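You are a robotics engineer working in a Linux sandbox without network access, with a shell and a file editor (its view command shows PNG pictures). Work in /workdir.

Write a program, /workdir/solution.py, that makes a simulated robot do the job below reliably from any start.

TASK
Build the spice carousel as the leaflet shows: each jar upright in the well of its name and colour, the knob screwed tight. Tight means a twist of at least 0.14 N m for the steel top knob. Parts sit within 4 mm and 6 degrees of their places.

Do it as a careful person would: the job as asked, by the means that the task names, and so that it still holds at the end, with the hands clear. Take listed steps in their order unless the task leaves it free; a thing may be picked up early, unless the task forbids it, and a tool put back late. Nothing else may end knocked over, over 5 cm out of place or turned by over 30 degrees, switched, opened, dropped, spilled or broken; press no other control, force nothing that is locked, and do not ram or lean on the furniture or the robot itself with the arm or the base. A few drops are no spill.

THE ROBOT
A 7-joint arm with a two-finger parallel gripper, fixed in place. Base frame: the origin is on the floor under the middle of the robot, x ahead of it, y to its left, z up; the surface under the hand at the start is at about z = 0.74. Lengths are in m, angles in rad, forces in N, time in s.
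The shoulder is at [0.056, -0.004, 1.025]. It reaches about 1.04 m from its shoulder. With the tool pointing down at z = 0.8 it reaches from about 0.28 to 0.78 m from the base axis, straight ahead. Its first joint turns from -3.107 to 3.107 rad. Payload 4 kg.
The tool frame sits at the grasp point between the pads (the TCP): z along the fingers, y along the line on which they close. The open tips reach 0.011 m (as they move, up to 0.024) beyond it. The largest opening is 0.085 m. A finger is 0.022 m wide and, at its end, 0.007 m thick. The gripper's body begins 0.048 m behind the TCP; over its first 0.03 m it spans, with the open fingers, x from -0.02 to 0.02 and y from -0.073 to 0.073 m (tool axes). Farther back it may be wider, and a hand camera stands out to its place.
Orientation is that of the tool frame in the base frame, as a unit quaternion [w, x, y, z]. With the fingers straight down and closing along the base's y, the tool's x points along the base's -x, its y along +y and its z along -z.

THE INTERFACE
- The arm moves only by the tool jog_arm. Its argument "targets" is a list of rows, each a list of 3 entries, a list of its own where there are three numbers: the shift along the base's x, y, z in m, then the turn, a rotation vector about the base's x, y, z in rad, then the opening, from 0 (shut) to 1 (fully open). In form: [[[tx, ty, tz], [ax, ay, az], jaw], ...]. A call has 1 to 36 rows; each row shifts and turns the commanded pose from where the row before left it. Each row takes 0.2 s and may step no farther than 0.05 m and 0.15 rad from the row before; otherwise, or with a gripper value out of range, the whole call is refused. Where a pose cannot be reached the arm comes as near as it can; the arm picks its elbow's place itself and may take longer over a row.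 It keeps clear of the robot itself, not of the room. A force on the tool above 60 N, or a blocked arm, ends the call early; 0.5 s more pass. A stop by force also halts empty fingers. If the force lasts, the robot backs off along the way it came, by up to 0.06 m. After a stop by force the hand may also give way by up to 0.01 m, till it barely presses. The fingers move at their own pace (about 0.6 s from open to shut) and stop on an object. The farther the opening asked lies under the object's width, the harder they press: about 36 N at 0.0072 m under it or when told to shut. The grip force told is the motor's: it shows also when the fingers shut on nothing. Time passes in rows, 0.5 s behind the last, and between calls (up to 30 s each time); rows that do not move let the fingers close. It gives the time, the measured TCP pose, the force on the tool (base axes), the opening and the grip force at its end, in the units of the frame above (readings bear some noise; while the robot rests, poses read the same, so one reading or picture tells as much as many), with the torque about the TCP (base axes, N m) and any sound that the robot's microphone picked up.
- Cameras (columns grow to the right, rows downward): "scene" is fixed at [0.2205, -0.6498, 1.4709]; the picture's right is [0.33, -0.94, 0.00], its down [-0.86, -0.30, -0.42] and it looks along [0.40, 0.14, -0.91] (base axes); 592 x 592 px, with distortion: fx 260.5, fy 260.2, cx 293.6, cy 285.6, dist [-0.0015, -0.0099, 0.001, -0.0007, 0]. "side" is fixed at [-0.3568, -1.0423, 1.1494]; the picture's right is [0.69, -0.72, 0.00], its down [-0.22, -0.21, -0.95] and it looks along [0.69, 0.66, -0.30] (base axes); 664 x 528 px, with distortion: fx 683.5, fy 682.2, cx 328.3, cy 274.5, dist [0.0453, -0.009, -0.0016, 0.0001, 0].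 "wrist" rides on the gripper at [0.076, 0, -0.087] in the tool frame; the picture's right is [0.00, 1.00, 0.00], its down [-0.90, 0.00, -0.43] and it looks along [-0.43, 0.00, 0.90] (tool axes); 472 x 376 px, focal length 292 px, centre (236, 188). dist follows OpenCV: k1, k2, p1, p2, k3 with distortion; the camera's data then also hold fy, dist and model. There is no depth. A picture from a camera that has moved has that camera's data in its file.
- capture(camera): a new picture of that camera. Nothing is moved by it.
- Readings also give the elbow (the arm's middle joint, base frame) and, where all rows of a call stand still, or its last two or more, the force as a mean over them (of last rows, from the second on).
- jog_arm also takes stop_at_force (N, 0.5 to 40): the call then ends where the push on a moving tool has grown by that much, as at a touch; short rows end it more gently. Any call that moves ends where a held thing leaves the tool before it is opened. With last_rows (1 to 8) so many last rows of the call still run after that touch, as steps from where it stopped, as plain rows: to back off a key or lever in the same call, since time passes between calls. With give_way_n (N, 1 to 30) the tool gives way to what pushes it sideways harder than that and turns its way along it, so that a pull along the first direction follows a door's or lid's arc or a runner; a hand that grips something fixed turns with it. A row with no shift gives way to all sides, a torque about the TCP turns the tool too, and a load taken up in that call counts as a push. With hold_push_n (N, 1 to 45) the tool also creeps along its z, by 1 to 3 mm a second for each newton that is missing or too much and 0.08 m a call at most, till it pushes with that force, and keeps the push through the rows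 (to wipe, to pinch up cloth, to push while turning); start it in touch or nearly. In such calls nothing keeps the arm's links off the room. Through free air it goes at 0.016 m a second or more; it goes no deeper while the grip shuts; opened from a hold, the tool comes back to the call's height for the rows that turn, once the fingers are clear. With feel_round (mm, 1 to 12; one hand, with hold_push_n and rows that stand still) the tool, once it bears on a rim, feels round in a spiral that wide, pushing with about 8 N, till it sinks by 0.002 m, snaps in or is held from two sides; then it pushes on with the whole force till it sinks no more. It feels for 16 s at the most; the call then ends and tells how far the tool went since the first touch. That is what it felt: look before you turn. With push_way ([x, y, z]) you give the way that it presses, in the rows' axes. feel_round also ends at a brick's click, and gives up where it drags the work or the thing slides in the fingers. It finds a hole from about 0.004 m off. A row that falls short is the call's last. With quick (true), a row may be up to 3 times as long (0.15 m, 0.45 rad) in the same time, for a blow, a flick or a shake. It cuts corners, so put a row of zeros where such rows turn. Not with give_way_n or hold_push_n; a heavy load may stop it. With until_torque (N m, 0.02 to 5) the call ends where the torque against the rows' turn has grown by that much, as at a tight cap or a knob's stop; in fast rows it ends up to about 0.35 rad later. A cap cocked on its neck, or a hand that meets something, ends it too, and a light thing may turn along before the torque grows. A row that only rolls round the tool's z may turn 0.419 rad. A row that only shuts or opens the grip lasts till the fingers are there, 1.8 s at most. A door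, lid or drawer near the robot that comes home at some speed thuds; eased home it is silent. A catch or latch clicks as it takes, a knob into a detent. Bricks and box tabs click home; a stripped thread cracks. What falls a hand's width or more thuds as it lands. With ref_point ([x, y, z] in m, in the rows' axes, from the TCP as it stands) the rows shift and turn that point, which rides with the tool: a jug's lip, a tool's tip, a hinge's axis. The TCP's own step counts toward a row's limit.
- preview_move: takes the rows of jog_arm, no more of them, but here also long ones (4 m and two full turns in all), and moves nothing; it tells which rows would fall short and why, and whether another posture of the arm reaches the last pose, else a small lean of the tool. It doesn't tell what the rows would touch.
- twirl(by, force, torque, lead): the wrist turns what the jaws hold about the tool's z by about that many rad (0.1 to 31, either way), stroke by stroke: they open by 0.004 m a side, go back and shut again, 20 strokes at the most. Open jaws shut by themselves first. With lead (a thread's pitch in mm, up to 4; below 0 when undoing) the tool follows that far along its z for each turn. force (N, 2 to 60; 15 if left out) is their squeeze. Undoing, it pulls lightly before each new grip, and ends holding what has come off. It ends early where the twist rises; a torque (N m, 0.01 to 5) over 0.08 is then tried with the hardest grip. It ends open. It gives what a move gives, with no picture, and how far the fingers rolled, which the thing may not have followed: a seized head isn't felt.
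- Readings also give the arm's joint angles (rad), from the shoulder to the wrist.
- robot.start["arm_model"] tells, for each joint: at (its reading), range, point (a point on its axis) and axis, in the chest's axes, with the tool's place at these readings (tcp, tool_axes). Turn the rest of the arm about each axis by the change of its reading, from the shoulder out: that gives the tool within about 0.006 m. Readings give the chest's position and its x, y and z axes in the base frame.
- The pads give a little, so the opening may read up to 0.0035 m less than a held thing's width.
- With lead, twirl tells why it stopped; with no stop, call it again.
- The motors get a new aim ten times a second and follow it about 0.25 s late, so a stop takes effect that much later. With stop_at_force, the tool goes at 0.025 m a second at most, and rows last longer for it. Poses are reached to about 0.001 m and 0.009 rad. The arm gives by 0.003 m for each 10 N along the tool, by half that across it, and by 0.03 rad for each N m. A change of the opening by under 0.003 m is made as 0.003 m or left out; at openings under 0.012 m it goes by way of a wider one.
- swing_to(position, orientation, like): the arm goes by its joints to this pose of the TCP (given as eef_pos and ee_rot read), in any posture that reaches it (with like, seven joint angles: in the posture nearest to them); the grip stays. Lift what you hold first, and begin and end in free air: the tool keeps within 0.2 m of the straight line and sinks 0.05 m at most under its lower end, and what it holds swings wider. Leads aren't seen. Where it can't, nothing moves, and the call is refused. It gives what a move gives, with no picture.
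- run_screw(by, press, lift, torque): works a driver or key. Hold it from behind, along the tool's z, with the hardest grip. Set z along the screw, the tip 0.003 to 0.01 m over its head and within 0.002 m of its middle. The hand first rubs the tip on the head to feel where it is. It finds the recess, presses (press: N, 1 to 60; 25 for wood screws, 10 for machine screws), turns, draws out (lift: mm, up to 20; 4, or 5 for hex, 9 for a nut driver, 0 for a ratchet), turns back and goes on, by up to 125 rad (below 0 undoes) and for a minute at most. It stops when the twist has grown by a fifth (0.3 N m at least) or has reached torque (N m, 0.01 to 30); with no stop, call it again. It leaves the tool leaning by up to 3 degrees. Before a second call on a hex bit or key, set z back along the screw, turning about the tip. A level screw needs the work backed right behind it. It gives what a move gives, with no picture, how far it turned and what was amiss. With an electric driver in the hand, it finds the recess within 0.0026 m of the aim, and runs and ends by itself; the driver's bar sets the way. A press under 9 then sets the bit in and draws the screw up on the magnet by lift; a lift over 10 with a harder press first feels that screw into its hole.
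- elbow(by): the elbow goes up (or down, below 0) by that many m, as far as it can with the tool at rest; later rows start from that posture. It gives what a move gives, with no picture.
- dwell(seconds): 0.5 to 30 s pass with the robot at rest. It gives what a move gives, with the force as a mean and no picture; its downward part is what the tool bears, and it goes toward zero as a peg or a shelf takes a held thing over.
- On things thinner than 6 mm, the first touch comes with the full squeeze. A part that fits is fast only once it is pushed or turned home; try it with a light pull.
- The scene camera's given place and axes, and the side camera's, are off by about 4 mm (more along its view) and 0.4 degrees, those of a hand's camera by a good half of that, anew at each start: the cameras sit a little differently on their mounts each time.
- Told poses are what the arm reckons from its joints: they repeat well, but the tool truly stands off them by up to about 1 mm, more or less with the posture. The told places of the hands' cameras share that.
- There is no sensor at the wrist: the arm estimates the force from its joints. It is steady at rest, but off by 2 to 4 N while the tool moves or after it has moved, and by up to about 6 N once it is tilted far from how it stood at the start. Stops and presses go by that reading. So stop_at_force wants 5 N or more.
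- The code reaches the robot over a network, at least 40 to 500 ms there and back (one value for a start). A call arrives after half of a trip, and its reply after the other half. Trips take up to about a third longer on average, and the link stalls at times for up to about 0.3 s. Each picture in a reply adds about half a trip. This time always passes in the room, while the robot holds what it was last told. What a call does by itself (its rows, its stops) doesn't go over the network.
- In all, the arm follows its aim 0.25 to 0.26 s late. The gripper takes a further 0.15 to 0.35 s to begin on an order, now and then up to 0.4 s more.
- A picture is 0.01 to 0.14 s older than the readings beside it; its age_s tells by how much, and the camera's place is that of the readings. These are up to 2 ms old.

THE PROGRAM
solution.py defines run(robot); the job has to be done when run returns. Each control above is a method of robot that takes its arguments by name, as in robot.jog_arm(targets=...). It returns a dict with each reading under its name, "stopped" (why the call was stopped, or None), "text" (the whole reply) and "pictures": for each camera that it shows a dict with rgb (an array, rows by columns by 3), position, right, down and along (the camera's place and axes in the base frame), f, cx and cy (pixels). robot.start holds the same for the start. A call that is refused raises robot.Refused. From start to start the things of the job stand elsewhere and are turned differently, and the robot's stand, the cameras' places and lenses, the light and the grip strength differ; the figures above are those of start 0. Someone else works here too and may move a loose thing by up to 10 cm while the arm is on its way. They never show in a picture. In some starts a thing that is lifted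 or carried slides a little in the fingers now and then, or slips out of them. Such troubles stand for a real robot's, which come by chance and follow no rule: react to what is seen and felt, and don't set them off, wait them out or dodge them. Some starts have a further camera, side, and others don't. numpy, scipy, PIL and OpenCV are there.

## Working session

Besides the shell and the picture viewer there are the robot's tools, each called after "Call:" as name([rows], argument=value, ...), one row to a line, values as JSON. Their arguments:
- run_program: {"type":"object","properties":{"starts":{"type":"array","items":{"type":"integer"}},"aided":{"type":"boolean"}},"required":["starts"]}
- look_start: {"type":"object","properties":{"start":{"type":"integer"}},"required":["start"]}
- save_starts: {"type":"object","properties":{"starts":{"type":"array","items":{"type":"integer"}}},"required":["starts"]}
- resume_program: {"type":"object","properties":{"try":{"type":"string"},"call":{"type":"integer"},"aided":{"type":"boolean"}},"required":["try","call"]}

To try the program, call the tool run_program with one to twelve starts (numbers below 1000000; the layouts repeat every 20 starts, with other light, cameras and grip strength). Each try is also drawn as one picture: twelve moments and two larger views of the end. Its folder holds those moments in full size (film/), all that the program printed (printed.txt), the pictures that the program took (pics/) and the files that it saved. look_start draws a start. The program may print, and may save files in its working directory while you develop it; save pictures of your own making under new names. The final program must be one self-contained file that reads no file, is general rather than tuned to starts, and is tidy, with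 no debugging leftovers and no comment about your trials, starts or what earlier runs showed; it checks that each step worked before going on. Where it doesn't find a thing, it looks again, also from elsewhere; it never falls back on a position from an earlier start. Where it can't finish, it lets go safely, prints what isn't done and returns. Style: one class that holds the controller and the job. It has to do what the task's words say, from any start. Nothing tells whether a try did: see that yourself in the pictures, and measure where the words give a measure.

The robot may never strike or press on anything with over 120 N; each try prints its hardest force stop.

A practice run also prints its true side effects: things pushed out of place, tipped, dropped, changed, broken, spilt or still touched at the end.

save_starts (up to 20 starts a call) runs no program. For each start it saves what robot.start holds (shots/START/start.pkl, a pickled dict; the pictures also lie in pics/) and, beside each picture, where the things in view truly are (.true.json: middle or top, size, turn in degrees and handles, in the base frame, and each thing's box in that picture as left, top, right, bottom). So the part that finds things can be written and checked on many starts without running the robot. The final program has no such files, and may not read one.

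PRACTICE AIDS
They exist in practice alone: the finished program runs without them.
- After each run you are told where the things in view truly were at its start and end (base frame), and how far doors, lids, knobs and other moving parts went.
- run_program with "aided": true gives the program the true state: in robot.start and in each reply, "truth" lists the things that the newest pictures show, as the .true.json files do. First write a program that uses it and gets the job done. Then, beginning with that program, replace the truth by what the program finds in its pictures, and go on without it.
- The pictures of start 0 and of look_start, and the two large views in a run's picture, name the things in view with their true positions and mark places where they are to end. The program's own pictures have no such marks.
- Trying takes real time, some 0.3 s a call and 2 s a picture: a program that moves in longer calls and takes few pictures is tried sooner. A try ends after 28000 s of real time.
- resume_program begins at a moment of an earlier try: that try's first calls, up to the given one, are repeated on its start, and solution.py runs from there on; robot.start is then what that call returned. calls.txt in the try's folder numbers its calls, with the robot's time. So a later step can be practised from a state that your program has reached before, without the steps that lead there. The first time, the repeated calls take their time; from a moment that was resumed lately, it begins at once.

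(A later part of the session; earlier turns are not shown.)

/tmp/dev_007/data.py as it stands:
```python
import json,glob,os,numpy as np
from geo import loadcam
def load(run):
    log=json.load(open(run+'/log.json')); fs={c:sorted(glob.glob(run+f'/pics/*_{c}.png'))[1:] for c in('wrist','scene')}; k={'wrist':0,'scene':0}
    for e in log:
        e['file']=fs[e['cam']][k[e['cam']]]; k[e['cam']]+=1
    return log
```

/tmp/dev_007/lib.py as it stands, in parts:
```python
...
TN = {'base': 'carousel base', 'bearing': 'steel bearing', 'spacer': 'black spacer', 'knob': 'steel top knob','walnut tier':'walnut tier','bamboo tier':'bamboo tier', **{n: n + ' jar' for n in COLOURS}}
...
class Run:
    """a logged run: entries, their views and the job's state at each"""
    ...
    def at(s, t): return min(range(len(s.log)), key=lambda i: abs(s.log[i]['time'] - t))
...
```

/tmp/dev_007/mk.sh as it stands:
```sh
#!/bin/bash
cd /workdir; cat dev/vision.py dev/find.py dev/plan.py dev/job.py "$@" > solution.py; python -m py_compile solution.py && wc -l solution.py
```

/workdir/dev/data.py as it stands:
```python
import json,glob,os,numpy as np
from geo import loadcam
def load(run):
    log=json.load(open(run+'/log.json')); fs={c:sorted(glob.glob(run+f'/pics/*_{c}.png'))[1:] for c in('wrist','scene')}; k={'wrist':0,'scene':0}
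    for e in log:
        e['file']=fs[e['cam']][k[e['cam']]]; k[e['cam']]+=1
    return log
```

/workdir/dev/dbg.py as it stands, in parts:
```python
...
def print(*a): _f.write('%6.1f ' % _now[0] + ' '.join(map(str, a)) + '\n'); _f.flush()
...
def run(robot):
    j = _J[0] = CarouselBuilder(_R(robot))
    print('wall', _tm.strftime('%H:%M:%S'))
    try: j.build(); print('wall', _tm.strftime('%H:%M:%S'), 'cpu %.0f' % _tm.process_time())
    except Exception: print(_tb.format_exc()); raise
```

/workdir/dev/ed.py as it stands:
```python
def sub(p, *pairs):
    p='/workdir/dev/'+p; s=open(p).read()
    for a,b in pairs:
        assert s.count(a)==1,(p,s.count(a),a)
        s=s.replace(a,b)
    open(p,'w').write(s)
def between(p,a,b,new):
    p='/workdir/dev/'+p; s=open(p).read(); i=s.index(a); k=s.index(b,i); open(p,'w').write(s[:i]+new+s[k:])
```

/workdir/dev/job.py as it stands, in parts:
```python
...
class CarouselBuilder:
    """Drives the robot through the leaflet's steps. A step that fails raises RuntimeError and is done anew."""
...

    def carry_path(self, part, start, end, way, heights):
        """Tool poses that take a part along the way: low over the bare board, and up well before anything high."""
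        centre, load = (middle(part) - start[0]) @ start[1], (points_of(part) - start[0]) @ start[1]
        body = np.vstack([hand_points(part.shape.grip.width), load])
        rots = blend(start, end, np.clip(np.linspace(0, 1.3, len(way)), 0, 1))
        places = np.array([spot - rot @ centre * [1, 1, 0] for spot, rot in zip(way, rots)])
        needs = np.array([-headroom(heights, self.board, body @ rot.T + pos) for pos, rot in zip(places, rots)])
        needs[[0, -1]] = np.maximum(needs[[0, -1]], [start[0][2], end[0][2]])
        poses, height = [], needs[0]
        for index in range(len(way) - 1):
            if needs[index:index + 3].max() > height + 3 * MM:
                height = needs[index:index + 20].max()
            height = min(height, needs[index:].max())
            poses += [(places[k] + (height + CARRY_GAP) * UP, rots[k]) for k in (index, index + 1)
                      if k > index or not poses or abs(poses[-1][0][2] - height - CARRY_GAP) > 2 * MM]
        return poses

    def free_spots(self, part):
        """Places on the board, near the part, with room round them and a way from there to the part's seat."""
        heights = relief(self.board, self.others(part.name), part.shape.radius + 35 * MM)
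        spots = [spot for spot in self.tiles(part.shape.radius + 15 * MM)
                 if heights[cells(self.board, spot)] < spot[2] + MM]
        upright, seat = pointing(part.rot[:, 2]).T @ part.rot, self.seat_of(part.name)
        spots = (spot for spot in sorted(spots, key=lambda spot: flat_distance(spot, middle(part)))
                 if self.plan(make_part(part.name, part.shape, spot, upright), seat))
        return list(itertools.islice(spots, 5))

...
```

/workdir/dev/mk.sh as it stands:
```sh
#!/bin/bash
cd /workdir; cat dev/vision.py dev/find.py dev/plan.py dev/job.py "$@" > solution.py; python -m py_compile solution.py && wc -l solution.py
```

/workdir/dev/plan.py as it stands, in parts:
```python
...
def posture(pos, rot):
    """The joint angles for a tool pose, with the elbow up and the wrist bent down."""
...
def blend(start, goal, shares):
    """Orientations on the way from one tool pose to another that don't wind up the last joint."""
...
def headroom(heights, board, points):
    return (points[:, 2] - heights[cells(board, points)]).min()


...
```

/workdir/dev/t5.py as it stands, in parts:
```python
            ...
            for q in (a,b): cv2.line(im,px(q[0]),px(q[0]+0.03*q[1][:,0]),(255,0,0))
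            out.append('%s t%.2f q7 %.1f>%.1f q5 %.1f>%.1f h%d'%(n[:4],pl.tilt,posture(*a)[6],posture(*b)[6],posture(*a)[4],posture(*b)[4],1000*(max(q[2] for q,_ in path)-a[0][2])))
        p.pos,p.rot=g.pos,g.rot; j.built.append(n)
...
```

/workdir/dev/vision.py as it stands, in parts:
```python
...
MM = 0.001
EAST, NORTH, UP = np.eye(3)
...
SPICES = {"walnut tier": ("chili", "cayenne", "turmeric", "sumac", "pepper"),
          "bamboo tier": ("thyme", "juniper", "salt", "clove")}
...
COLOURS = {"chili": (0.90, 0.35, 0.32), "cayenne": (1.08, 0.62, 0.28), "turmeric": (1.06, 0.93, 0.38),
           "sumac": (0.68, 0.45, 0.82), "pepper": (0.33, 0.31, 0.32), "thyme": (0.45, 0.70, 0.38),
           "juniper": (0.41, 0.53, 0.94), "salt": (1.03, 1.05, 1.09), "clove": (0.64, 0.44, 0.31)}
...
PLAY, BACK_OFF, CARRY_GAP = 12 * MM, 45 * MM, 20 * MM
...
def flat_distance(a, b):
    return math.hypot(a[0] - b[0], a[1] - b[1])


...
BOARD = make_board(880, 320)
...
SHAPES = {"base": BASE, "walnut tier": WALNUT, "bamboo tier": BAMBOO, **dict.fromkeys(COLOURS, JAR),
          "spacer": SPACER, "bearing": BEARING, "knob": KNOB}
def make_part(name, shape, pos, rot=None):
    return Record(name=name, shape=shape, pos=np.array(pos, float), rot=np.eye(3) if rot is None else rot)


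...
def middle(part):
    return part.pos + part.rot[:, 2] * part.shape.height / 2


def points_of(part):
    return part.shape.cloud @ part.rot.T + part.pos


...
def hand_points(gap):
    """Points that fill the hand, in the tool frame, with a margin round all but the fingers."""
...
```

View /workdir/v/a.png

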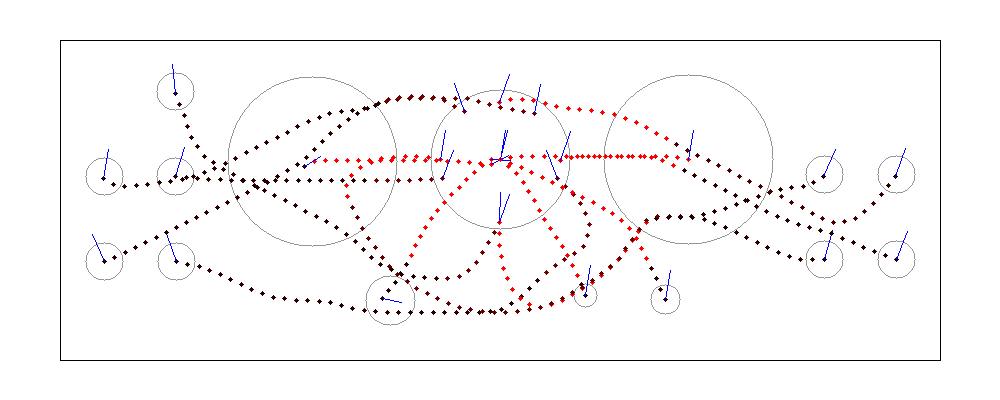

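```bash
cd /workdir/dev; python3 - <<'EOF'
from ed import *
between('job.py','    def carry_path','    def free_spots','''    def carry_path(self, part, start, end, way, heights):
        """Tool poses that take a part along the way: low over the bare board, and up well before anything high."""
        centre, load = (middle(part) - start[0]) @ start[1], (points_of(part) - start[0]) @ start[1]
        rots = blend(start, end, np.clip(np.linspace(0, 1.3, len(way)), 0, 1))
        places = np.array([spot - rot @ centre * [1, 1, 0] for spot, rot in zip(way, rots)])
        for_load, for_hand = (np.array([-headroom(heights, self.board, body @ rot.T + pos)
                                        for pos, rot in zip(places, rots)])
                              for body in (load, hand_points(part.shape.grip.width)))
        for_load[[0, -1]] = np.maximum(for_load[[0, -1]], [start[0][2], end[0][2]])
        needs = np.maximum(for_load, for_hand)
        poses, height = [], needs[0]
        for index in range(len(way) - 1):
            ahead = 20 if for_load[index:index + 3].max() > height + 3 * MM else 3
            if needs[index:index + ahead].max() > height + 3 * MM:
                height = needs[index:index + ahead].max()
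            height = min(height, needs[index:].max())
            poses += [(places[k] + (height + CARRY_GAP) * UP, rots[k]) for k in (index, index + 1)
                      if k > index or not poses or abs(poses[-1][0][2] - height - CARRY_GAP) > 2 * MM]
        return poses

''')
sub('t5.py',("out.append('%s t%.2f q7 %.1f>%.1f q5 %.1f>%.1f h%d'%(n[:4],pl.tilt,posture(*a)[6],posture(*b)[6],posture(*a)[4],posture(*b)[4],1000*(max(q[2] for q,_ in path)-a[0][2])))","out.append('%s t%.2f %s'%(n[:4],pl.tilt,''.join(str(min(9,int((q[2]-a[0][2])*50))) for q,_ in path)))"))
EOF
cd ..; python3 dev/t5.py 0 9
```

```text
0 15 bear t0.87 1111111888888888888 | waln t0.87 33444455555888888888888 | pepp t0.00 11111111111111111112222222 | chil t0.20 111111111111111111111111111111122222222 | caye t0.00 1111111111111111111111111111111111133333333222 | turm t0.00 111111111111111111111111111122222222222222 | suma t0.00 11111111111111111111111111111122222222 | spac t0.00 111118888888888888 | bamb t0.00 888888888888888888 | thym t0.20 111111111111111111111111111111111227777777 | clov t0.00 1111111111111111111111111111111122222222222222222222223333557777777 | salt t0.20 1111111111111111111111111122222334477777777777 | juni t0.00 1111111111111111111111223333557777777 | knob t0.00 11111112244556699999999999988
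9 14 bear t0.87 1111118888888888888 | waln t0.87 1188888888888888888 | pepp t0.00 11111111111111111112222222 | chil t0.20 111111111111111111111111111111122222222 | caye t0.00 11111111111111111111111111111111111222222222222 | turm t0.20 11111111111111111111111111122222222222222 | suma t0.00 11111111111111111111111111111122222222 | spac t0.00 111111888888888888 | bamb t0.00 888888888888888888 | thym t0.20 11111111111111111111111111111111227777777 | clov t0.00 1111111111111111111111111111111222222222222222222222222233557777777 | salt t0.20 11111111111111111111111112222244777777777777 | juni t0.00 1111111111111111111111223333557777777 | knob t0.00 1111111223355599999999999988
```

View /workdir/v/a.png

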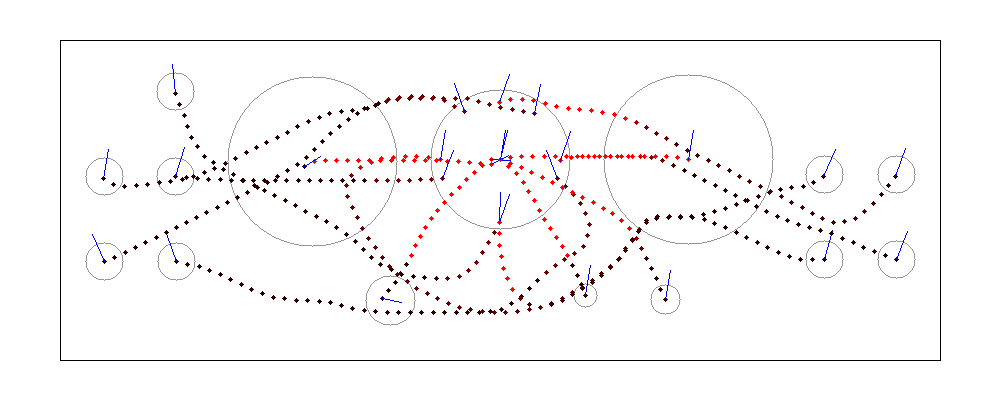

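```bash
cd /workdir; cat > dev/res.py <<'EOF'
"""res.py RUN TIME [extra files]: builds a dev solution that carries on from the logged state at that time"""
from lib import *
import subprocess
R=Run(sys.argv[1]); i=R.at(float(sys.argv[2])); e=R.log[i]
st={k:e[k] for k in ('mount','built','board','parts')}
def plain(x):
    if isinstance(x,np.ndarray): return ('A',x.tolist())
    if isinstance(x,dict): return {k:plain(v) for k,v in x.items()}
    if isinstance(x,(list,tuple)): return [plain(v) for v in x]
    return x
open('/workdir/dev/_state.py','w').write(f'''
def _un(x):
    if isinstance(x, tuple): return np.array(x[1])
    if isinstance(x, dict): return {{k: _un(v) for k, v in x.items()}}
    return [_un(v) for v in x] if isinstance(x, list) else x
_S = _un({plain(st)!r})
_init = CarouselBuilder.__init__
def _init2(j, robot):
    _init(j, robot); j.mount = _S['mount']; j.built = _S['built']; j.board = make_part('board', BOARD, *_S['board']); j.opening = j.gap
    j.last_seen = {eval(sys.argv[3])!r} and np.array({eval(sys.argv[3])!r})
    for n, (p, r, w) in _S['parts'].items():
        j.parts[n] = make_part(n, SHAPES[n], p, r)
        if w: j.parts[n].wells = w
CarouselBuilder.__init__ = _init2
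''')
subprocess.run(['dev/mk.sh','dev/dbg.py','dev/_state.py']+sys.argv[4:]); print('call',e['call'],e['time'],e['where'],e['held'],[n for n in SHAPES if n not in e['parts']])
EOF
python3 dev/res.py 009_start49 612 "[0.374,-0.365,0.88]"; grep -n "^2[6-9][0-9] " runs/009_start49/calls.txt | awk '$2>600 && $2<616'
```

```text
1461 solution.py
call 315 611.7 ['survey', 'overview', 'tour', 'look'] None ['clove']
```

Call:
resume_program(try="009_start49", call=315, aided=true)

```text
start 49: the program ran to its end; ended at 1054 s after 155 calls; force stops 0; side effects: none; picture: runs/010_start49/film.png
truly, at the start (base frame, m): carousel base middle [0.452, -0.457, 0.829], turned -136.0 degrees; steel bearing middle [0.433, -0.28, 0.756], turned -136.0 degrees; chili jar middle [0.733, -0.281, 0.781], turned -150.0 degrees; cayenne jar middle [0.614, -0.159, 0.781], turned -127.0 degrees; turmeric jar middle [0.725, -0.17, 0.781], turned -116.0 degrees; sumac jar middle [0.666, -0.109, 0.781], turned -142.0 degrees; pepper jar middle [0.674, -0.22, 0.781], turned -133.0 degrees; walnut tier middle [0.586, -0.326, 0.768], turned -136.0 degrees; thyme jar middle [0.209, -0.672, 0.781], turned -150.0 degrees; juniper jar middle [0.098, -0.661, 0.781], turned -127.0 degrees; salt jar middle [0.157, -0.722, 0.781], turned -116.0 degrees; clove jar middle [0.15, -0.611, 0.781], turned -142.0 degrees; bamboo tier middle [0.317, -0.588, 0.768], turned -136.0 degrees; black spacer middle [0.297, -0.419, 0.778], turned -136.0 degrees; steel top knob middle [0.236, -0.471, 0.776], turned -136.0 degrees; wide grey board middle [0.424, -0.428, 0.746], turned -136.0 degrees
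truly, at the end (base frame, m): carousel base middle [0.452, -0.457, 0.829], turned -136.0 degrees; steel bearing middle [0.451, -0.456, 0.77], turned -136.0 degrees; chili jar middle [0.41, -0.413, 0.808], turned -143.0 degrees; cayenne jar middle [0.398, -0.483, 0.808], turned -127.0 degrees; turmeric jar middle [0.46, -0.515, 0.808], turned -116.0 degrees; sumac jar middle [0.511, -0.467, 0.808], turned -142.0 degrees; pepper jar middle [0.48, -0.404, 0.808], turned -133.0 degrees; walnut tier middle [0.452, -0.457, 0.791], turned -136.0 degrees; thyme jar middle [0.412, -0.411, 0.892], turned -146.0 degrees; juniper jar middle [0.407, -0.497, 0.892], turned -125.0 degrees; salt jar middle [0.492, -0.5, 0.892], turned -114.0 degrees; clove jar middle [0.496, -0.416, 0.892], turned -144.0 degrees; bamboo tier middle [0.452, -0.457, 0.875], turned -138.0 degrees; black spacer middle [0.452, -0.457, 0.833], turned -136.0 degrees; steel top knob middle [0.452, -0.457, 0.917], turned -130.0 degrees
```

```bash
cd /workdir; cat > dev/f.sh <<'EOF'
#!/bin/bash
awk -v a=$2 -v b=$3 '$1>=a && $1<=b' /workdir/runs/$1/out.txt | sed 's/stopped in row//; s/the force on the tool changed.*/FORCE/; s/ ([0-9.]*s)$//' | cut -c1-${4:-170}
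EOF
chmod +x dev/f.sh; dev/f.sh 010_start49 0 760 200
```

```text
   0.0 wall 15:36:21
 626.2   fit_carousel True 0.79 err[-0.1  0.2  1.1] tilt 2/2 yaw -137.0
 626.2   confirm missing ['clove'] built 11 base0.47 waln0.64 spac0.00 pepp0.21 chil0.07 thym0.84 juni0.88 suma0.11 caye0.24 knob0.74 salt0.86 turm0.14 bear0.00 bamb0.79
 626.2   search 1 missing []
 626.2   survey ok
 626.2 INSTALL clove
 626.2   plan clove [ 0.38  -0.371  0.753] () None
 635.7     swing_to [0.0741, -0.4196, 1.045] F [1.0, 0.7, 0.6] gap 0.0852   
 635.7   plan clove [ 0.394 -0.323  0.753] () (5.59, 0, 0.87)
 635.7   plan clove [ 0.325 -0.39   0.753] () (5.41, 0, 0.87)
 635.7   plan clove [ 0.428 -0.29   0.753] () (5.59, 0, 0.87)
 635.7   plan clove [ 0.29  -0.424  0.753] () (5.41, 0, 0.87)
 635.7   plan clove [ 0.496 -0.291  0.753] () (5.59, 0, 0.87)
 635.7   plan clove [ 0.38  -0.371  0.753] (False,) None
 635.7     preview every row is in reach
 635.7   can_follow True
 635.7   plan clove [ 0.38  -0.371  0.753] (True,) (5.24, 0.7, -0.17)
 650.5   refit clove True 0.77/45 err[ 0.6 -0.2  1.1] tilt 0/0
 652.9   refit clove True 0.79/79 err[ 0.5 -0.3  1.1] tilt 0/0
 661.7   pick gap 0.0392 q [-1.07  0.72 -0.46  2.37  2.47  0.75 -2.68] nominal [-0.73  0.65  0.    2.38  2.78  0.61 -3.09]
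 663.0   refit_held 0.60/63 off [-32.1  -0.   48.4] err[-0.4 -0.3  1.9] tilt 0/0
 665.9   refit_held 0.84/65 off [-32.1  -0.   48.4] err[-0.3 -0.2  1.6] tilt 0/0
 670.5   carry q [-0.77  0.63 -0.41  2.35  2.04  0.77 -2.69] nominal [-0.46  0.58  0.    2.36  2.17  0.57 -2.88]
 670.5   refit_held 0.89/65 off [-32.1  -0.   48.4] err[-0.1 -0.1  1.5] tilt 1/1
 674.5     jog_arm [0.3908, -0.3164, 0.8109] F [-0.7, 0.9, 0.2] gap 0.0392  10: FORCE
 674.5   lower short 0.1
 687.4     swing_to [0.4759, -0.0625, 1.0454] F [1.2, 0.0, -0.7] gap 0.0852   
 700.5   fit_carousel True 0.80 err[-0.2  0.3  1.1] tilt 2/2 yaw -137.0
 700.5   confirm missing [] built 11 base0.52 waln0.67 spac0.00 pepp0.31 chil0.09 thym0.85 juni0.89 suma0.08 caye0.21 knob0.72 salt0.88 turm0.13 bear0.00 bamb0.80 clov0.90
 700.5   survey ok
 700.5 INSTALL clove
 700.5   plan clove [ 0.393 -0.323  0.753] () (5.76, 0, 0.7)
 707.3   refit clove True 0.96/53 err[ 0.  -0.1  1.2] tilt 0/0
 709.0   refit clove True 0.96/88 err[0.4 0.  1.2] tilt 0/0
 717.7   pick gap 0.04 q [-0.64  0.66  0.2   1.76 -0.18  0.74  0.23] nominal [-0.77  0.66  0.    1.76  0.01  0.73  0.06]
 719.0   refit_held 0.80/85 off [-0.2 -0.  60.4] err[ 0.  -0.5  1.2] tilt 0/0
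 726.5   refit_held 0.64/85 off [-0.2 -0.  60.4] err[ 0.3 -0.1  0.6] tilt 2/2
 729.4   carry q [-0.66  0.74  0.22  1.05 -0.15  1.33  0.21] nominal [-0.76  0.75  0.    1.05  0.01  1.32  0.11]
 729.4   refit_held 0.70/86 off [-0.2 -0.  60.4] err[ 0.1 -0.   1.5] tilt 2/2
 729.4   fit_carousel True 0.78/678 err[-0.1  0.2  1.1] tilt 2/2 yaw -137.0
 735.6     jog_arm [0.4955, -0.4152, 0.9237] F [0.1, 0.8, 1.1] gap 0.04  20: FORCE
 735.6   lower short -0.7
 740.3   fit_carousel True 0.78/728 err[-0.4  0.1  1.1] tilt 2/2 yaw -138.0
 740.3   refit clove True 0.81/75 err[-0.1  0.7  1. ] tilt 2/2
 740.3 INSTALL salt
 740.3   plan salt [ 0.157 -0.722  0.753] () (5.06, 0.2, 0.87)
 745.0   refit salt True 0.95/48 err[0.5 0.2 1.1] tilt 0/0
 746.8   refit salt True 0.88/81 err[0.4 0.  1.1] tilt 0/0
 755.4   pick gap 0.04 q [-1.36  1.08  0.28  0.86 -0.35  1.04  0.39] nominal [-1.46  1.07  0.    0.85 -0.05  1.01  0.26]
 756.7   refit_held 0.80/78 off [-10.6   0.   58.6] err[-0.3  0.1  2. ] tilt 0/0
```

```bash
cd /workdir; dev/mk.sh dev/dbg.py dev/inj.py
```

```text
1477 solution.py
```

Call:
run_program(starts=[60,61,62,63,64,65,66,67,68,70], aided=true)

```text
start 60: the program ran to its end; ended at 1218 s after 571 calls; force stops 0; side effects: sc clove was dropped, not set down; sc upper was dropped, not set down; sc juniper was dropped, not set down; picture: runs/011_start60/film.png
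truly, at the start (base frame, m): carousel base middle [0.436, -0.461, 0.829], turned -135.0 degrees; steel bearing middle [0.415, -0.284, 0.756], turned -135.0 degrees; chili jar middle [0.715, -0.281, 0.781], turned -149.0 degrees; cayenne jar middle [0.595, -0.161, 0.781], turned -126.0 degrees; turmeric jar middle [0.706, -0.17, 0.781], turned -115.0 degrees; sumac jar middle [0.646, -0.11, 0.781], turned -141.0 degrees; pepper jar middle [0.655, -0.221, 0.781], turned -132.0 degrees; walnut tier middle [0.569, -0.328, 0.768], turned -135.0 degrees; thyme jar middle [0.196, -0.679, 0.781], turned -149.0 degrees; juniper jar middle [0.085, -0.67, 0.781], turned -126.0 degrees; salt jar middle [0.145, -0.73, 0.781], turned -115.0 degrees; clove jar middle [0.136, -0.619, 0.781], turned -141.0 degrees; bamboo tier middle [0.303, -0.594, 0.768], turned -135.0 degrees; black spacer middle [0.281, -0.425, 0.778], turned -135.0 degrees; steel top knob middle [0.221, -0.478, 0.776], turned -135.0 degrees
truly, at the end (base frame, m): carousel base middle [0.436, -0.461, 0.829], turned -135.0 degrees; steel bearing middle [0.436, -0.461, 0.77], turned -135.0 degrees; chili jar middle [0.394, -0.418, 0.808], turned -153.0 degrees; cayenne jar middle [0.383, -0.488, 0.808], turned -125.0 degrees; turmeric jar middle [0.446, -0.521, 0.808], turned -115.0 degrees; sumac jar middle [0.496, -0.471, 0.808], turned -140.0 degrees; pepper jar middle [0.464, -0.407, 0.808], turned -128.0 degrees; walnut tier middle [0.437, -0.461, 0.791], turned -135.0 degrees; thyme jar middle [0.398, -0.415, 0.892], turned -150.0 degrees; juniper jar middle [0.391, -0.5, 0.892], turned -123.0 degrees; salt jar middle [0.477, -0.506, 0.892], turned -114.0 degrees; clove jar middle [0.483, -0.422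, 0.892], turned -4.0 degrees; bamboo tier middle [0.437, -0.461, 0.875], turned -139.0 degrees; black spacer middle [0.437, -0.461, 0.833], turned -135.0 degrees; steel top knob middle [0.436, -0.461, 0.916], turned -143.0 degrees

start 61: the program ran to its end; ended at 1062 s after 534 calls; force stops 0; side effects: sc salt was dropped, not set down; sc race was dropped, not set down; sc upper was dropped, not set down; picture: runs/011_start61/film.png
truly, at the start (base frame, m): carousel base middle [0.451, -0.451, 0.829], turned -135.0 degrees; steel bearing middle [0.431, -0.274, 0.756], turned -135.0 degrees; chili jar middle [0.73, -0.272, 0.781], turned -149.0 degrees; cayenne jar middle [0.611, -0.151, 0.781], turned -126.0 degrees; turmeric jar middle [0.722, -0.161, 0.781], turned -115.0 degrees; sumac jar middle [0.662, -0.101, 0.781], turned -141.0 degrees; pepper jar middle [0.67, -0.212, 0.781], turned -132.0 degrees; walnut tier middle [0.585, -0.318, 0.768], turned -135.0 degrees; thyme jar middle [0.211, -0.669, 0.781], turned -149.0 degrees; juniper jar middle [0.1, -0.659, 0.781], turned -126.0 degrees; salt jar middle [0.16, -0.719, 0.781], turned -115.0 degrees; clove jar middle [0.151, -0.608, 0.781], turned -141.0 degrees; bamboo tier middle [0.318, -0.583, 0.768], turned -135.0 degrees; black spacer middle [0.296, -0.415, 0.778], turned -135.0 degrees; steel top knob middle [0.236, -0.468, 0.776], turned -135.0 degrees; wide grey board middle [0.423, -0.422, 0.746], turned -135.0 degrees
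truly, at the end (base frame, m): carousel base middle [0.451, -0.451, 0.829], turned -135.0 degrees; steel bearing middle [0.451, -0.451, 0.77], turned -128.0 degrees; chili jar middle [0.409, -0.409, 0.808], turned -148.0 degrees; cayenne jar middle [0.399, -0.478, 0.808], turned -124.0 degrees; turmeric jar middle [0.462, -0.51, 0.808], turned -114.0 degrees; sumac jar middle [0.51, -0.46, 0.808], turned -140.0 degrees; pepper jar middle [0.478, -0.398, 0.808], turned -131.0 degrees; walnut tier middle [0.452, -0.451, 0.791], turned -135.0 degrees; thyme jar middle [0.408, -0.409, 0.891], turned -143.0 degrees; juniper jar middle [0.1, -0.659, 0.781], turned -126.0 degrees; salt jar middle [0.395, -0.554, 0.772], turned -139.0 degrees; clove jar middle [0.493, -0.408, 0.891], turned -144.0 degrees; bamboo tier middle [0.451, -0.451, 0.875], turned -135.0 degrees; black spacer middle [0.452, -0.451, 0.833], turned -120.0 degrees; steel top knob middle [0.236, -0.468, 0.776], turned -135.0 degrees

start 62: the program ran to its end; ended at 1558 s after 749 calls; force stops 0; side effects: none; picture: runs/011_start62/film.png
truly, at the start (base frame, m): carousel base middle [0.447, -0.454, 0.829], turned -136.0 degrees; steel bearing middle [0.429, -0.277, 0.756], turned -136.0 degrees; chili jar middle [0.728, -0.279, 0.781], turned -150.0 degrees; cayenne jar middle [0.61, -0.157, 0.781], turned -127.0 degrees; turmeric jar middle [0.721, -0.168, 0.781], turned -116.0 degrees; sumac jar middle [0.662, -0.107, 0.781], turned -142.0 degrees; pepper jar middle [0.669, -0.218, 0.781], turned -133.0 degrees; walnut tier middle [0.582, -0.323, 0.768], turned -136.0 degrees; thyme jar middle [0.204, -0.669, 0.781], turned -150.0 degrees; juniper jar middle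 [0.093, -0.657, 0.781], turned -127.0 degrees; salt jar middle [0.152, -0.719, 0.781], turned -116.0 degrees; clove jar middle [0.144, -0.607, 0.781], turned -142.0 degrees; bamboo tier middle [0.312, -0.585, 0.768], turned -136.0 degrees; black spacer middle [0.292, -0.416, 0.778], turned -136.0 degrees; steel top knob middle [0.231, -0.468, 0.776], turned -136.0 degrees; wide grey board middle [0.419, -0.425, 0.746], turned -136.0 degrees
truly, at the end (base frame, m): carousel base middle [0.447, -0.454, 0.829], turned -136.0 degrees; steel bearing middle [0.448, -0.455, 0.77], turned -136.0 degrees; chili jar middle [0.408, -0.411, 0.808], turned -151.0 degrees; cayenne jar middle [0.393, -0.478, 0.808], turned -126.0 degrees; turmeric jar middle [0.455, -0.513, 0.808], turned -118.0 degrees; sumac jar middle [0.507, -0.466, 0.808], turned -143.0 degrees; pepper jar middle [0.478, -0.403, 0.808], turned -133.0 degrees; walnut tier middle [0.448, -0.454, 0.791], turned -138.0 degrees; thyme jar middle [0.408, -0.409, 0.892], turned -99.0 degrees; juniper jar middle [0.403, -0.493, 0.892], turned -125.0 degrees; salt jar middle [0.487, -0.499, 0.892], turned -114.0 degrees; clove jar middle [0.492, -0.414, 0.892], turned -141.0 degrees; bamboo tier middle [0.447, -0.454, 0.875], turned -139.0 degrees; black spacer middle [0.448, -0.454, 0.833], turned -137.0 degrees; steel top knob middle [0.418, -0.455, 0.887], turned -145.0 degrees

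start 63: the program ran to its end; ended at 742 s after 344 calls; force stops 0; side effects: none; picture: runs/011_start63/film.png
truly, at the start (base frame, m): carousel base middle [0.442, -0.458, 0.829], turned -134.0 degrees; steel bearing middle [0.417, -0.282, 0.756], turned -134.0 degrees; chili jar middle [0.716, -0.272, 0.781], turned -148.0 degrees; cayenne jar middle [0.593, -0.155, 0.781], turned -125.0 degrees; turmeric jar middle [0.704, -0.161, 0.781], turned -114.0 degrees; sumac jar middle [0.643, -0.103, 0.781], turned -140.0 degrees; pepper jar middle [0.655, -0.213, 0.781], turned -131.0 degrees; walnut tier middle [0.572, -0.322, 0.768], turned -134.0 degrees; thyme jar middle [0.207, -0.682, 0.781], turned -148.0 degrees; juniper jar middle [0.096, -0.675, 0.781], turned -125.0 degrees; salt jar middle [0.158, -0.734, 0.781], turned -114.0 degrees; clove jar middle [0.146, -0.623, 0.781], turned -140.0 degrees; bamboo tier middle [0.312, -0.594, 0.768], turned -134.0 degrees; black spacer middle [0.286, -0.426, 0.778], turned -134.0 degrees; steel top knob middle [0.227, -0.481, 0.776], turned -134.0 degrees
truly, at the end (base frame, m): carousel base middle [0.442, -0.458, 0.829], turned -134.0 degrees; steel bearing middle [0.441, -0.458, 0.77], turned -134.0 degrees; chili jar middle [0.4, -0.417, 0.808], turned -147.0 degrees; cayenne jar middle [0.388, -0.486, 0.808], turned -124.0 degrees; turmeric jar middle [0.452, -0.518, 0.808], turned -112.0 degrees; sumac jar middle [0.502, -0.467, 0.808], turned -138.0 degrees; pepper jar middle [0.469, -0.404, 0.808], turned -128.0 degrees; walnut tier middle [0.442, -0.458, 0.791], turned -134.0 degrees; thyme jar middle [0.207, -0.682, 0.781], turned -148.0 degrees; juniper jar middle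 [0.096, -0.675, 0.781], turned -125.0 degrees; salt jar middle [0.158, -0.734, 0.781], turned -114.0 degrees; clove jar middle [0.146, -0.623, 0.781], turned -140.0 degrees; bamboo tier middle [0.312, -0.594, 0.768], turned -134.0 degrees; black spacer middle [0.41, -0.453, 0.805], turned -140.0 degrees; steel top knob middle [0.227, -0.481, 0.776], turned -134.0 degrees

start 64: the program ran to its end; ended at 1261 s after 466 calls; force stops 0; side effects: none; picture: runs/011_start64/film.png
truly, at the start (base frame, m): carousel base middle [0.451, -0.426, 0.829], turned -134.0 degrees; steel bearing middle [0.428, -0.249, 0.756], turned -134.0 degrees; chili jar middle [0.728, -0.243, 0.781], turned -148.0 degrees; cayenne jar middle [0.606, -0.124, 0.781], turned -125.0 degrees; turmeric jar middle [0.718, -0.132, 0.781], turned -114.0 degrees; sumac jar middle [0.657, -0.073, 0.781], turned -140.0 degrees; pepper jar middle [0.667, -0.184, 0.781], turned -131.0 degrees; walnut tier middle [0.583, -0.291, 0.768], turned -134.0 degrees; thyme jar middle [0.214, -0.647, 0.781], turned -148.0 degrees; juniper jar middle [0.103, -0.639, 0.781], turned -125.0 degrees; salt jar middle [0.164, -0.699, 0.781], turned -114.0 degrees; clove jar middle [0.154, -0.588, 0.781], turned -140.0 degrees; bamboo tier middle [0.32, -0.56, 0.768], turned -134.0 degrees; black spacer middle [0.296, -0.392, 0.778], turned -134.0 degrees; steel top knob middle [0.236, -0.446, 0.776], turned -134.0 degrees; wide grey board middle [0.423, -0.398, 0.746], turned -134.0 degrees
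truly, at the end (base frame, m): carousel base middle [0.451, -0.426, 0.829], turned -134.0 degrees; steel bearing middle [0.451, -0.426, 0.77], turned -123.0 degrees; chili jar middle [0.409, -0.384, 0.808], turned -147.0 degrees; cayenne jar middle [0.398, -0.455, 0.808], turned -124.0 degrees; turmeric jar middle [0.461, -0.484, 0.808], turned -113.0 degrees; sumac jar middle [0.511, -0.434, 0.808], turned -138.0 degrees; pepper jar middle [0.478, -0.373, 0.808], turned -130.0 degrees; walnut tier middle [0.451, -0.426, 0.791], turned -134.0 degrees; thyme jar middle [0.214, -0.647, 0.781], turned -148.0 degrees; juniper jar middle [0.103, -0.639, 0.781], turned -125.0 degrees; salt jar middle [0.164, -0.699, 0.781], turned -114.0 degrees; clove jar middle [0.154, -0.588, 0.781], turned -140.0 degrees; bamboo tier middle [0.32, -0.56, 0.768], turned -134.0 degrees; black spacer middle [0.427, -0.436, 0.796], turned -162.0 degrees; steel top knob middle [0.236, -0.446, 0.776], turned -134.0 degrees; herb rub tin middle [0.921, 0.161, 0.752], turned -124.0 degrees

start 65: the program ran to its end; ended at 1401 s after 690 calls; force stops 0; side effects: none; picture: runs/011_start65/film.png
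truly, at the start (base frame, m): carousel base middle [0.462, -0.446, 0.829], turned -134.0 degrees; steel bearing middle [0.439, -0.27, 0.756], turned -134.0 degrees; chili jar middle [0.738, -0.263, 0.781], turned -148.0 degrees; cayenne jar middle [0.616, -0.144, 0.781], turned -125.0 degrees; turmeric jar middle [0.728, -0.152, 0.781], turned -114.0 degrees; sumac jar middle [0.667, -0.093, 0.781], turned -140.0 degrees; pepper jar middle [0.677, -0.203, 0.781], turned -131.0 degrees; walnut tier middle [0.593, -0.311, 0.768], turned -134.0 degrees; thyme jar middle [0.226, -0.668, 0.781], turned -148.0 degrees; juniper jar middle [0.115, -0.661, 0.781], turned -125.0 degrees; salt jar middle [0.176, -0.72, 0.781], turned -114.0 degrees; clove jar middle [0.165, -0.609, 0.781], turned -140.0 degrees; bamboo tier middle [0.331, -0.581, 0.768], turned -134.0 degrees; black spacer middle [0.306, -0.413, 0.778], turned -134.0 degrees; steel top knob middle [0.247, -0.467, 0.776], turned -134.0 degrees; wide grey board middle [0.434, -0.418, 0.746], turned -134.0 degrees
truly, at the end (base frame, m): carousel base middle [0.462, -0.446, 0.829], turned -134.0 degrees; steel bearing middle [0.462, -0.447, 0.77], turned -150.0 degrees; chili jar middle [0.421, -0.405, 0.808], turned -147.0 degrees; cayenne jar middle [0.409, -0.474, 0.808], turned -119.0 degrees; turmeric jar middle [0.473, -0.507, 0.808], turned -112.0 degrees; sumac jar middle [0.521, -0.455, 0.808], turned -139.0 degrees; pepper jar middle [0.489, -0.392, 0.808], turned -124.0 degrees; walnut tier middle [0.463, -0.447, 0.791], turned -134.0 degrees; thyme jar middle [0.422, -0.403, 0.892], turned -145.0 degrees; juniper jar middle [0.419, -0.488, 0.892], turned -122.0 degrees; salt jar middle [0.503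, -0.489, 0.892], turned -109.0 degrees; clove jar middle [0.506, -0.405, 0.892], turned -133.0 degrees; bamboo tier middle [0.463, -0.446, 0.875], turned -136.0 degrees; black spacer middle [0.463, -0.446, 0.833], turned -128.0 degrees; steel top knob middle [0.416, -0.439, 0.878], turned -94.0 degrees; spice carousel leaflet middle [0.68, -0.604, 0.873], turned -131.0 degrees

start 66: the program ran to its end; ended at 757 s after 356 calls; force stops 0; side effects: none; picture: runs/011_start66/film.png
truly, at the start (base frame, m): carousel base middle [0.454, -0.429, 0.829], turned -136.0 degrees; steel bearing middle [0.436, -0.252, 0.756], turned -136.0 degrees; chili jar middle [0.736, -0.255, 0.781], turned -150.0 degrees; cayenne jar middle [0.618, -0.132, 0.781], turned -127.0 degrees; turmeric jar middle [0.729, -0.144, 0.781], turned -116.0 degrees; sumac jar middle [0.67, -0.083, 0.781], turned -142.0 degrees; pepper jar middle [0.677, -0.194, 0.781], turned -133.0 degrees; walnut tier middle [0.589, -0.299, 0.768], turned -136.0 degrees; thyme jar middle [0.21, -0.643, 0.781], turned -150.0 degrees; juniper jar middle [0.099, -0.631, 0.781], turned -127.0 degrees; salt jar middle [0.158, -0.693, 0.781], turned -116.0 degrees; clove jar middle [0.151, -0.582, 0.781], turned -142.0 degrees; bamboo tier middle [0.318, -0.559, 0.768], turned -136.0 degrees; black spacer middle [0.299, -0.391, 0.778], turned -136.0 degrees; steel top knob middle [0.238, -0.443, 0.776], turned -136.0 degrees
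truly, at the end (base frame, m): carousel base middle [0.453, -0.429, 0.829], turned -136.0 degrees; steel bearing middle [0.454, -0.43, 0.77], turned -143.0 degrees; chili jar middle [0.412, -0.386, 0.808], turned -151.0 degrees; cayenne jar middle [0.399, -0.456, 0.808], turned -127.0 degrees; turmeric jar middle [0.463, -0.488, 0.808], turned -115.0 degrees; sumac jar middle [0.513, -0.44, 0.808], turned -141.0 degrees; pepper jar middle [0.482, -0.377, 0.808], turned -132.0 degrees; walnut tier middle [0.454, -0.429, 0.791], turned -135.0 degrees; thyme jar middle [0.21, -0.643, 0.781], turned -150.0 degrees; juniper jar middle [0.099, -0.632, 0.781], turned -127.0 degrees; salt jar middle [0.158, -0.693, 0.781], turned -116.0 degrees; clove jar middle [0.151, -0.582, 0.781], turned -142.0 degrees; bamboo tier middle [0.318, -0.559, 0.768], turned -136.0 degrees; black spacer middle [0.29, -0.442, 0.765], turned -66.0 degrees; steel top knob middle [0.238, -0.443, 0.776], turned -136.0 degrees

start 67: the program ran to its end; ended at 1394 s after 618 calls; force stops 0; side effects: none; picture: runs/011_start67/film.png
truly, at the start (base frame, m): carousel base middle [0.432, -0.46, 0.829], turned -136.0 degrees; steel bearing middle [0.414, -0.283, 0.756], turned -136.0 degrees; chili jar middle [0.714, -0.286, 0.781], turned -150.0 degrees; cayenne jar middle [0.596, -0.163, 0.781], turned -127.0 degrees; turmeric jar middle [0.706, -0.175, 0.781], turned -116.0 degrees; sumac jar middle [0.647, -0.113, 0.781], turned -142.0 degrees; pepper jar middle [0.655, -0.225, 0.781], turned -133.0 degrees; walnut tier middle [0.567, -0.33, 0.768], turned -136.0 degrees; thyme jar middle [0.188, -0.674, 0.781], turned -150.0 degrees; juniper jar middle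 [0.077, -0.663, 0.781], turned -127.0 degrees; salt jar middle [0.136, -0.724, 0.781], turned -116.0 degrees; clove jar middle [0.129, -0.613, 0.781], turned -142.0 degrees; bamboo tier middle [0.296, -0.591, 0.768], turned -136.0 degrees; black spacer middle [0.277, -0.422, 0.778], turned -136.0 degrees; steel top knob middle [0.216, -0.474, 0.776], turned -136.0 degrees; wide grey board middle [0.404, -0.432, 0.746], turned -136.0 degrees
truly, at the end (base frame, m): carousel base middle [0.432, -0.46, 0.829], turned -136.0 degrees; steel bearing middle [0.432, -0.46, 0.77], turned -136.0 degrees; chili jar middle [0.391, -0.417, 0.808], turned -150.0 degrees; cayenne jar middle [0.379, -0.487, 0.808], turned -127.0 degrees; turmeric jar middle [0.441, -0.519, 0.808], turned -115.0 degrees; sumac jar middle [0.491, -0.47, 0.808], turned -141.0 degrees; pepper jar middle [0.46, -0.408, 0.808], turned -161.0 degrees; walnut tier middle [0.432, -0.461, 0.791], turned -135.0 degrees; thyme jar middle [0.491, -0.447, 0.892], turned -84.0 degrees; juniper jar middle [0.374, -0.472, 0.892], turned -124.0 degrees; salt jar middle [0.445, -0.519, 0.892], turned 128.0 degrees; clove jar middle [0.42, -0.403, 0.892], turned -89.0 degrees; bamboo tier middle [0.432, -0.46, 0.875], turned -78.0 degrees; black spacer middle [0.431, -0.46, 0.833], turned -110.0 degrees; steel top knob middle [0.432, -0.46, 0.917], turned -128.0 degrees

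start 68: the program ran to its end; ended at 760 s after 346 calls; force stops 0; side effects: none; picture: runs/011_start68/film.png
truly, at the start (base frame, m): carousel base middle [0.455, -0.441, 0.829], turned -135.0 degrees; steel bearing middle [0.435, -0.264, 0.756], turned -135.0 degrees; chili jar middle [0.735, -0.264, 0.781], turned -149.0 degrees; cayenne jar middle [0.616, -0.143, 0.781], turned -126.0 degrees; turmeric jar middle [0.727, -0.153, 0.781], turned -115.0 degrees; sumac jar middle [0.667, -0.092, 0.781], turned -141.0 degrees; pepper jar middle [0.675, -0.203, 0.781], turned -132.0 degrees; walnut tier middle [0.589, -0.309, 0.768], turned -135.0 degrees; thyme jar middle [0.214, -0.658, 0.781], turned -149.0 degrees; juniper jar middle [0.103, -0.648, 0.781], turned -126.0 degrees; salt jar middle [0.162, -0.708, 0.781], turned -115.0 degrees; clove jar middle [0.154, -0.597, 0.781], turned -141.0 degrees; bamboo tier middle [0.321, -0.573, 0.768], turned -135.0 degrees; black spacer middle [0.3, -0.405, 0.778], turned -135.0 degrees; steel top knob middle [0.239, -0.457, 0.776], turned -135.0 degrees; wide grey board middle [0.427, -0.413, 0.746], turned -135.0 degrees
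truly, at the end (base frame, m): carousel base middle [0.455, -0.441, 0.829], turned -135.0 degrees; steel bearing middle [0.455, -0.441, 0.77], turned -129.0 degrees; chili jar middle [0.412, -0.4, 0.808], turned -148.0 degrees; cayenne jar middle [0.403, -0.471, 0.808], turned -123.0 degrees; turmeric jar middle [0.466, -0.501, 0.808], turned -123.0 degrees; sumac jar middle [0.515, -0.45, 0.808], turned -139.0 degrees; pepper jar middle [0.481, -0.387, 0.808], turned -126.0 degrees; walnut tier middle [0.455, -0.441, 0.791], turned -133.0 degrees; thyme jar middle [0.214, -0.658, 0.781], turned -149.0 degrees; juniper jar middle [0.103, -0.648, 0.781], turned -126.0 degrees; salt jar middle [0.162, -0.708, 0.781], turned -115.0 degrees; clove jar middle [0.154, -0.597, 0.781], turned -141.0 degrees; bamboo tier middle [0.321, -0.573, 0.768], turned -135.0 degrees; black spacer middle [0.419, -0.438, 0.805], turned -149.0 degrees; steel top knob middle [0.239, -0.457, 0.776], turned -135.0 degrees

start 70: the program ran to its end; ended at 836 s after 375 calls; force stops 0; side effects: none; picture: runs/011_start70/film.png
truly, at the start (base frame, m): carousel base middle [0.452, -0.434, 0.829], turned -134.0 degrees; steel bearing middle [0.428, -0.258, 0.756], turned -134.0 degrees; chili jar middle [0.727, -0.25, 0.781], turned -148.0 degrees; cayenne jar middle [0.605, -0.132, 0.781], turned -125.0 degrees; turmeric jar middle [0.716, -0.139, 0.781], turned -114.0 degrees; sumac jar middle [0.655, -0.08, 0.781], turned -140.0 degrees; pepper jar middle [0.666, -0.191, 0.781], turned -131.0 degrees; walnut tier middle [0.582, -0.299, 0.768], turned -134.0 degrees; thyme jar middle [0.216, -0.657, 0.781], turned -148.0 degrees; juniper jar middle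 [0.105, -0.65, 0.781], turned -125.0 degrees; salt jar middle [0.166, -0.709, 0.781], turned -114.0 degrees; clove jar middle [0.155, -0.598, 0.781], turned -140.0 degrees; bamboo tier middle [0.321, -0.57, 0.768], turned -134.0 degrees; black spacer middle [0.296, -0.402, 0.778], turned -134.0 degrees; steel top knob middle [0.236, -0.456, 0.776], turned -134.0 degrees
truly, at the end (base frame, m): carousel base middle [0.452, -0.435, 0.829], turned -134.0 degrees; steel bearing middle [0.451, -0.435, 0.77], turned -145.0 degrees; chili jar middle [0.411, -0.392, 0.808], turned -148.0 degrees; cayenne jar middle [0.398, -0.462, 0.808], turned -125.0 degrees; turmeric jar middle [0.46, -0.495, 0.808], turned -114.0 degrees; sumac jar middle [0.511, -0.446, 0.808], turned -140.0 degrees; pepper jar middle [0.48, -0.382, 0.808], turned -131.0 degrees; walnut tier middle [0.452, -0.435, 0.791], turned -136.0 degrees; thyme jar middle [0.216, -0.657, 0.781], turned -148.0 degrees; juniper jar middle [0.105, -0.65, 0.781], turned -125.0 degrees; salt jar middle [0.166, -0.709, 0.781], turned -114.0 degrees; clove jar middle [0.155, -0.598, 0.781], turned -140.0 degrees; bamboo tier middle [0.321, -0.57, 0.768], turned -134.0 degrees; black spacer middle [0.396, -0.423, 0.794], turned -105.0 degrees; steel top knob middle [0.236, -0.456, 0.776], turned -134.0 degrees
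```

```bash
cd /workdir; cat > dev/sum.sh <<'EOF'
#!/bin/bash
for d in /workdir/runs/$1*; do echo "=== ${d##*/}"; grep -h "INJECT drop\|Setback\|built and\|Not done\|Traceback" $d/out.txt | sed 's/ at \[/ [/; s/Setback: //; s/INJECT //' | awk '{t=$1; $1=""; if ($0!=p) printf "%s%s%s", (NR>1?"; ":""), t, $0; else printf " +"; p=$0}' | sed 's/ slipped out of the fingers/ slip/g; s/ post \[[^]]*\]//g; s/ the / /g' | cut -c1-900; echo; done
EOF
chmod +x dev/sum.sh; dev/sum.sh 011_
cat > dev/b5.py <<'EOF'
from lib import *
import re
rows=[]
for d in sorted(glob.glob('/workdir/runs/%s*'%sys.argv[1])):
    R=Run(d)
    for l in open(d+'/out.txt'):
        m=re.match(r'\s*([\d.]+)\s+INJECT drop (.*) at \[(.*)\] post \[(.*)\]',l)
        if not m: continue
        t=float(m[1]); p=np.array(m[3].split(),float); post=np.array(m[4].split(),float)
        i=[k for k,e in enumerate(R.log) if e['time']>t][6]; T=R.log[i]['truth'][TN[m[2]]]
        rows.append((m[2] if m[2] not in COLOURS else 'jar'+str(int(m[2] in SPICES['bamboo tier'])),round(1000*flat_distance(p,post)),'h%d'%(1000*(p[2]-post[2])),'->',round(1000*flat_distance(T['centre'],post)),'z%d'%(1000*(T['centre'][2]-0.752)),'tilt',T['tilt'],d[-7:],round(t)))
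for r in sorted(rows): print(*r)
EOF
python3 dev/b5.py 011_
```

```text
=== 011_start60
223.6 chili has been moved; 453.2 drop bamboo tier [ 0.365 -0.532 0.926]; 456.4 bamboo tier slip; 489.6 bamboo tier isn't where it was; 620.1 drop clove [ 0.492 -0.383 0.895]; 623.3 clove slip; 878.2 drop juniper [ 0.359 -0.539 0.895]; 881.4 juniper slip; 961.5 drop knob [ 0.36 -0.46 0.926]; 964.4 knob slip; 1218.3 The carousel is built and knob is tight.

=== 011_start61
111.1 drop bearing [ 0.426 -0.337 0.926]; 114.4 bearing slip; 212.2 walnut tier slip; 545.6 drop bamboo tier [ 0.342 -0.561 0.926]; 548.6 bamboo tier slip +; 767.2 drop salt [ 0.435 -0.553 0.897]; 770.5 salt slip; 863.0 hand can't get at salt + + + + +; 1061.8 Not done: juniper, salt, knob

=== 011_start62
167.7 chili has been moved +; 303.8 drop walnut tier [ 0.506 -0.405 0.926]; 307.2 walnut tier slip; 495.4 cayenne slip; 605.5 sumac has been moved; 735.8 drop bamboo tier [ 0.388 -0.519 0.927]; 739.2 bamboo tier slip; 845.6 drop thyme [ 0.401 -0.403 0.894]; 849.1 thyme slip; 1164.4 juniper slip; 1257.1 drop knob [ 0.42 -0.456 0.926]; 1260.5 knob slip; 1361.0 hand can't get at knob + + + + +; 1557.7 Not done: knob

=== 011_start63
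164.0 drop walnut tier [ 0.527 -0.351 0.926]; 167.4 walnut tier slip; 465.8 drop spacer [ 0.41 -0.453 0.925]; 469.0 spacer slip; 500.3 hand can't get at spacer + + + + +; 742.2 Not done: spacer, bamboo tier, thyme, juniper, salt, clove, knob

=== 011_start64
111.9 drop bearing [ 0.431 -0.316 0.926]; 115.2 bearing slip; 454.6 drop spacer [ 0.409 -0.42 0.926]; 457.4 spacer slip; 561.4 not to be found: spacer + + + + +; 1261.0 Not done: spacer, bamboo tier, thyme, juniper, salt, clove, knob

=== 011_start65
115.0 drop bearing [ 0.481 -0.378 0.926]; 118.1 bearing slip; 357.5 turmeric has been moved; 478.0 drop spacer [ 0.389 -0.434 0.927]; 481.0 spacer slip; 723.0 juniper slip; 769.8 drop juniper [ 0.373 -0.527 0.895]; 773.2 juniper slip; 856.4 drop knob [ 0.444 -0.455 0.942]; 859.5 knob slip; 888.9 knob has been moved +; 1067.9 knob isn't where it was + + +; 1401.4 Not done: knob

=== 011_start66
110.9 drop bearing [ 0.438 -0.329 0.926]; 114.3 bearing slip; 447.3 drop spacer [ 0.357 -0.415 0.924]; 450.6 spacer slip; 538.2 hand can't get at spacer + + + + +; 756.5 Not done: spacer, bamboo tier, thyme, juniper, salt, clove, knob

=== 011_start67
160.6 drop walnut tier [ 0.552 -0.347 0.926]; 163.6 walnut tier slip; 265.1 drop pepper [ 0.487 -0.379 0.811]; 268.4 pepper slip; 646.7 spacer isn't seen in its place; 693.7 drop bamboo tier [ 0.41 -0.485 0.927]; 697.2 bamboo tier slip; 881.7 drop salt [ 0.467 -0.514 0.897]; 884.6 salt slip; 1394.0 The carousel is built and knob is tight.

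=== 011_start68
91.5 fingers didn't close on bearing; 427.2 drop spacer [ 0.412 -0.436 0.926]; 430.3 spacer slip; 521.3 hand can't get at spacer + + + + +; 759.7 Not done: spacer, bamboo tier, thyme, juniper, salt, clove, knob

=== 011_start70
150.9 drop walnut tier [ 0.532 -0.359 0.925]; 154.1 walnut tier slip; 439.2 drop spacer [ 0.442 -0.432 0.926]; 442.1 spacer slip; 538.1 not to be found: spacer; 664.1 hand can't get at spacer + + + +; 835.5 Not done: spacer, bamboo tier, thyme, juniper, salt, clove, knob

bamboo tier 33 h173 -> 193 z16 tilt 0 start67 694
bamboo tier 88 h173 -> 155 z35 tilt 13 start62 736
bamboo tier 100 h172 -> 164 z30 tilt 9 start60 453
bamboo tier 154 h173 -> 160 z35 tilt 13 start61 546
bearing 72 h173 -> 80 z12 tilt 18 start65 115
bearing 101 h173 -> 104 z4 tilt 0 start66 111
bearing 113 h173 -> 115 z4 tilt 0 start64 112
bearing 117 h173 -> 118 z4 tilt 0 start61 111
jar0 98 h57 -> 129 z20 tilt 90 start67 265
jar1 64 h143 -> 56 z138 tilt 110 start67 882
jar1 70 h140 -> 45 z142 tilt 52 start62 846
jar1 97 h141 -> 120 z20 tilt 90 start60 620
jar1 103 h144 -> 117 z20 tilt 90 start61 767
jar1 109 h141 -> 108 z29 tilt 0 start60 878
jar1 120 h142 -> 120 z29 tilt 0 start65 770
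knob 21 h188 -> 48 z126 tilt 90 start65 856
knob 30 h172 -> 32 z135 tilt 0 start62 1257
knob 76 h172 -> 76 z133 tilt 2 start60 962
spacer 11 h173 -> 58 z42 tilt 95 start70 439
spacer 32 h172 -> 32 z53 tilt 0 start63 466
spacer 43 h172 -> 36 z53 tilt 0 start68 427
spacer 43 h173 -> 27 z44 tilt 102 start64 455
spacer 75 h174 -> 74 z53 tilt 0 start65 478
spacer 98 h171 -> 164 z13 tilt 90 start66 447
walnut tier 77 h172 -> 94 z29 tilt 9 start62 304
walnut tier 110 h172 -> 118 z24 tilt 5 start70 151
walnut tier 137 h173 -> 139 z23 tilt 5 start63 164
walnut tier 165 h172 -> 165 z16 tilt 0 start67 161
```

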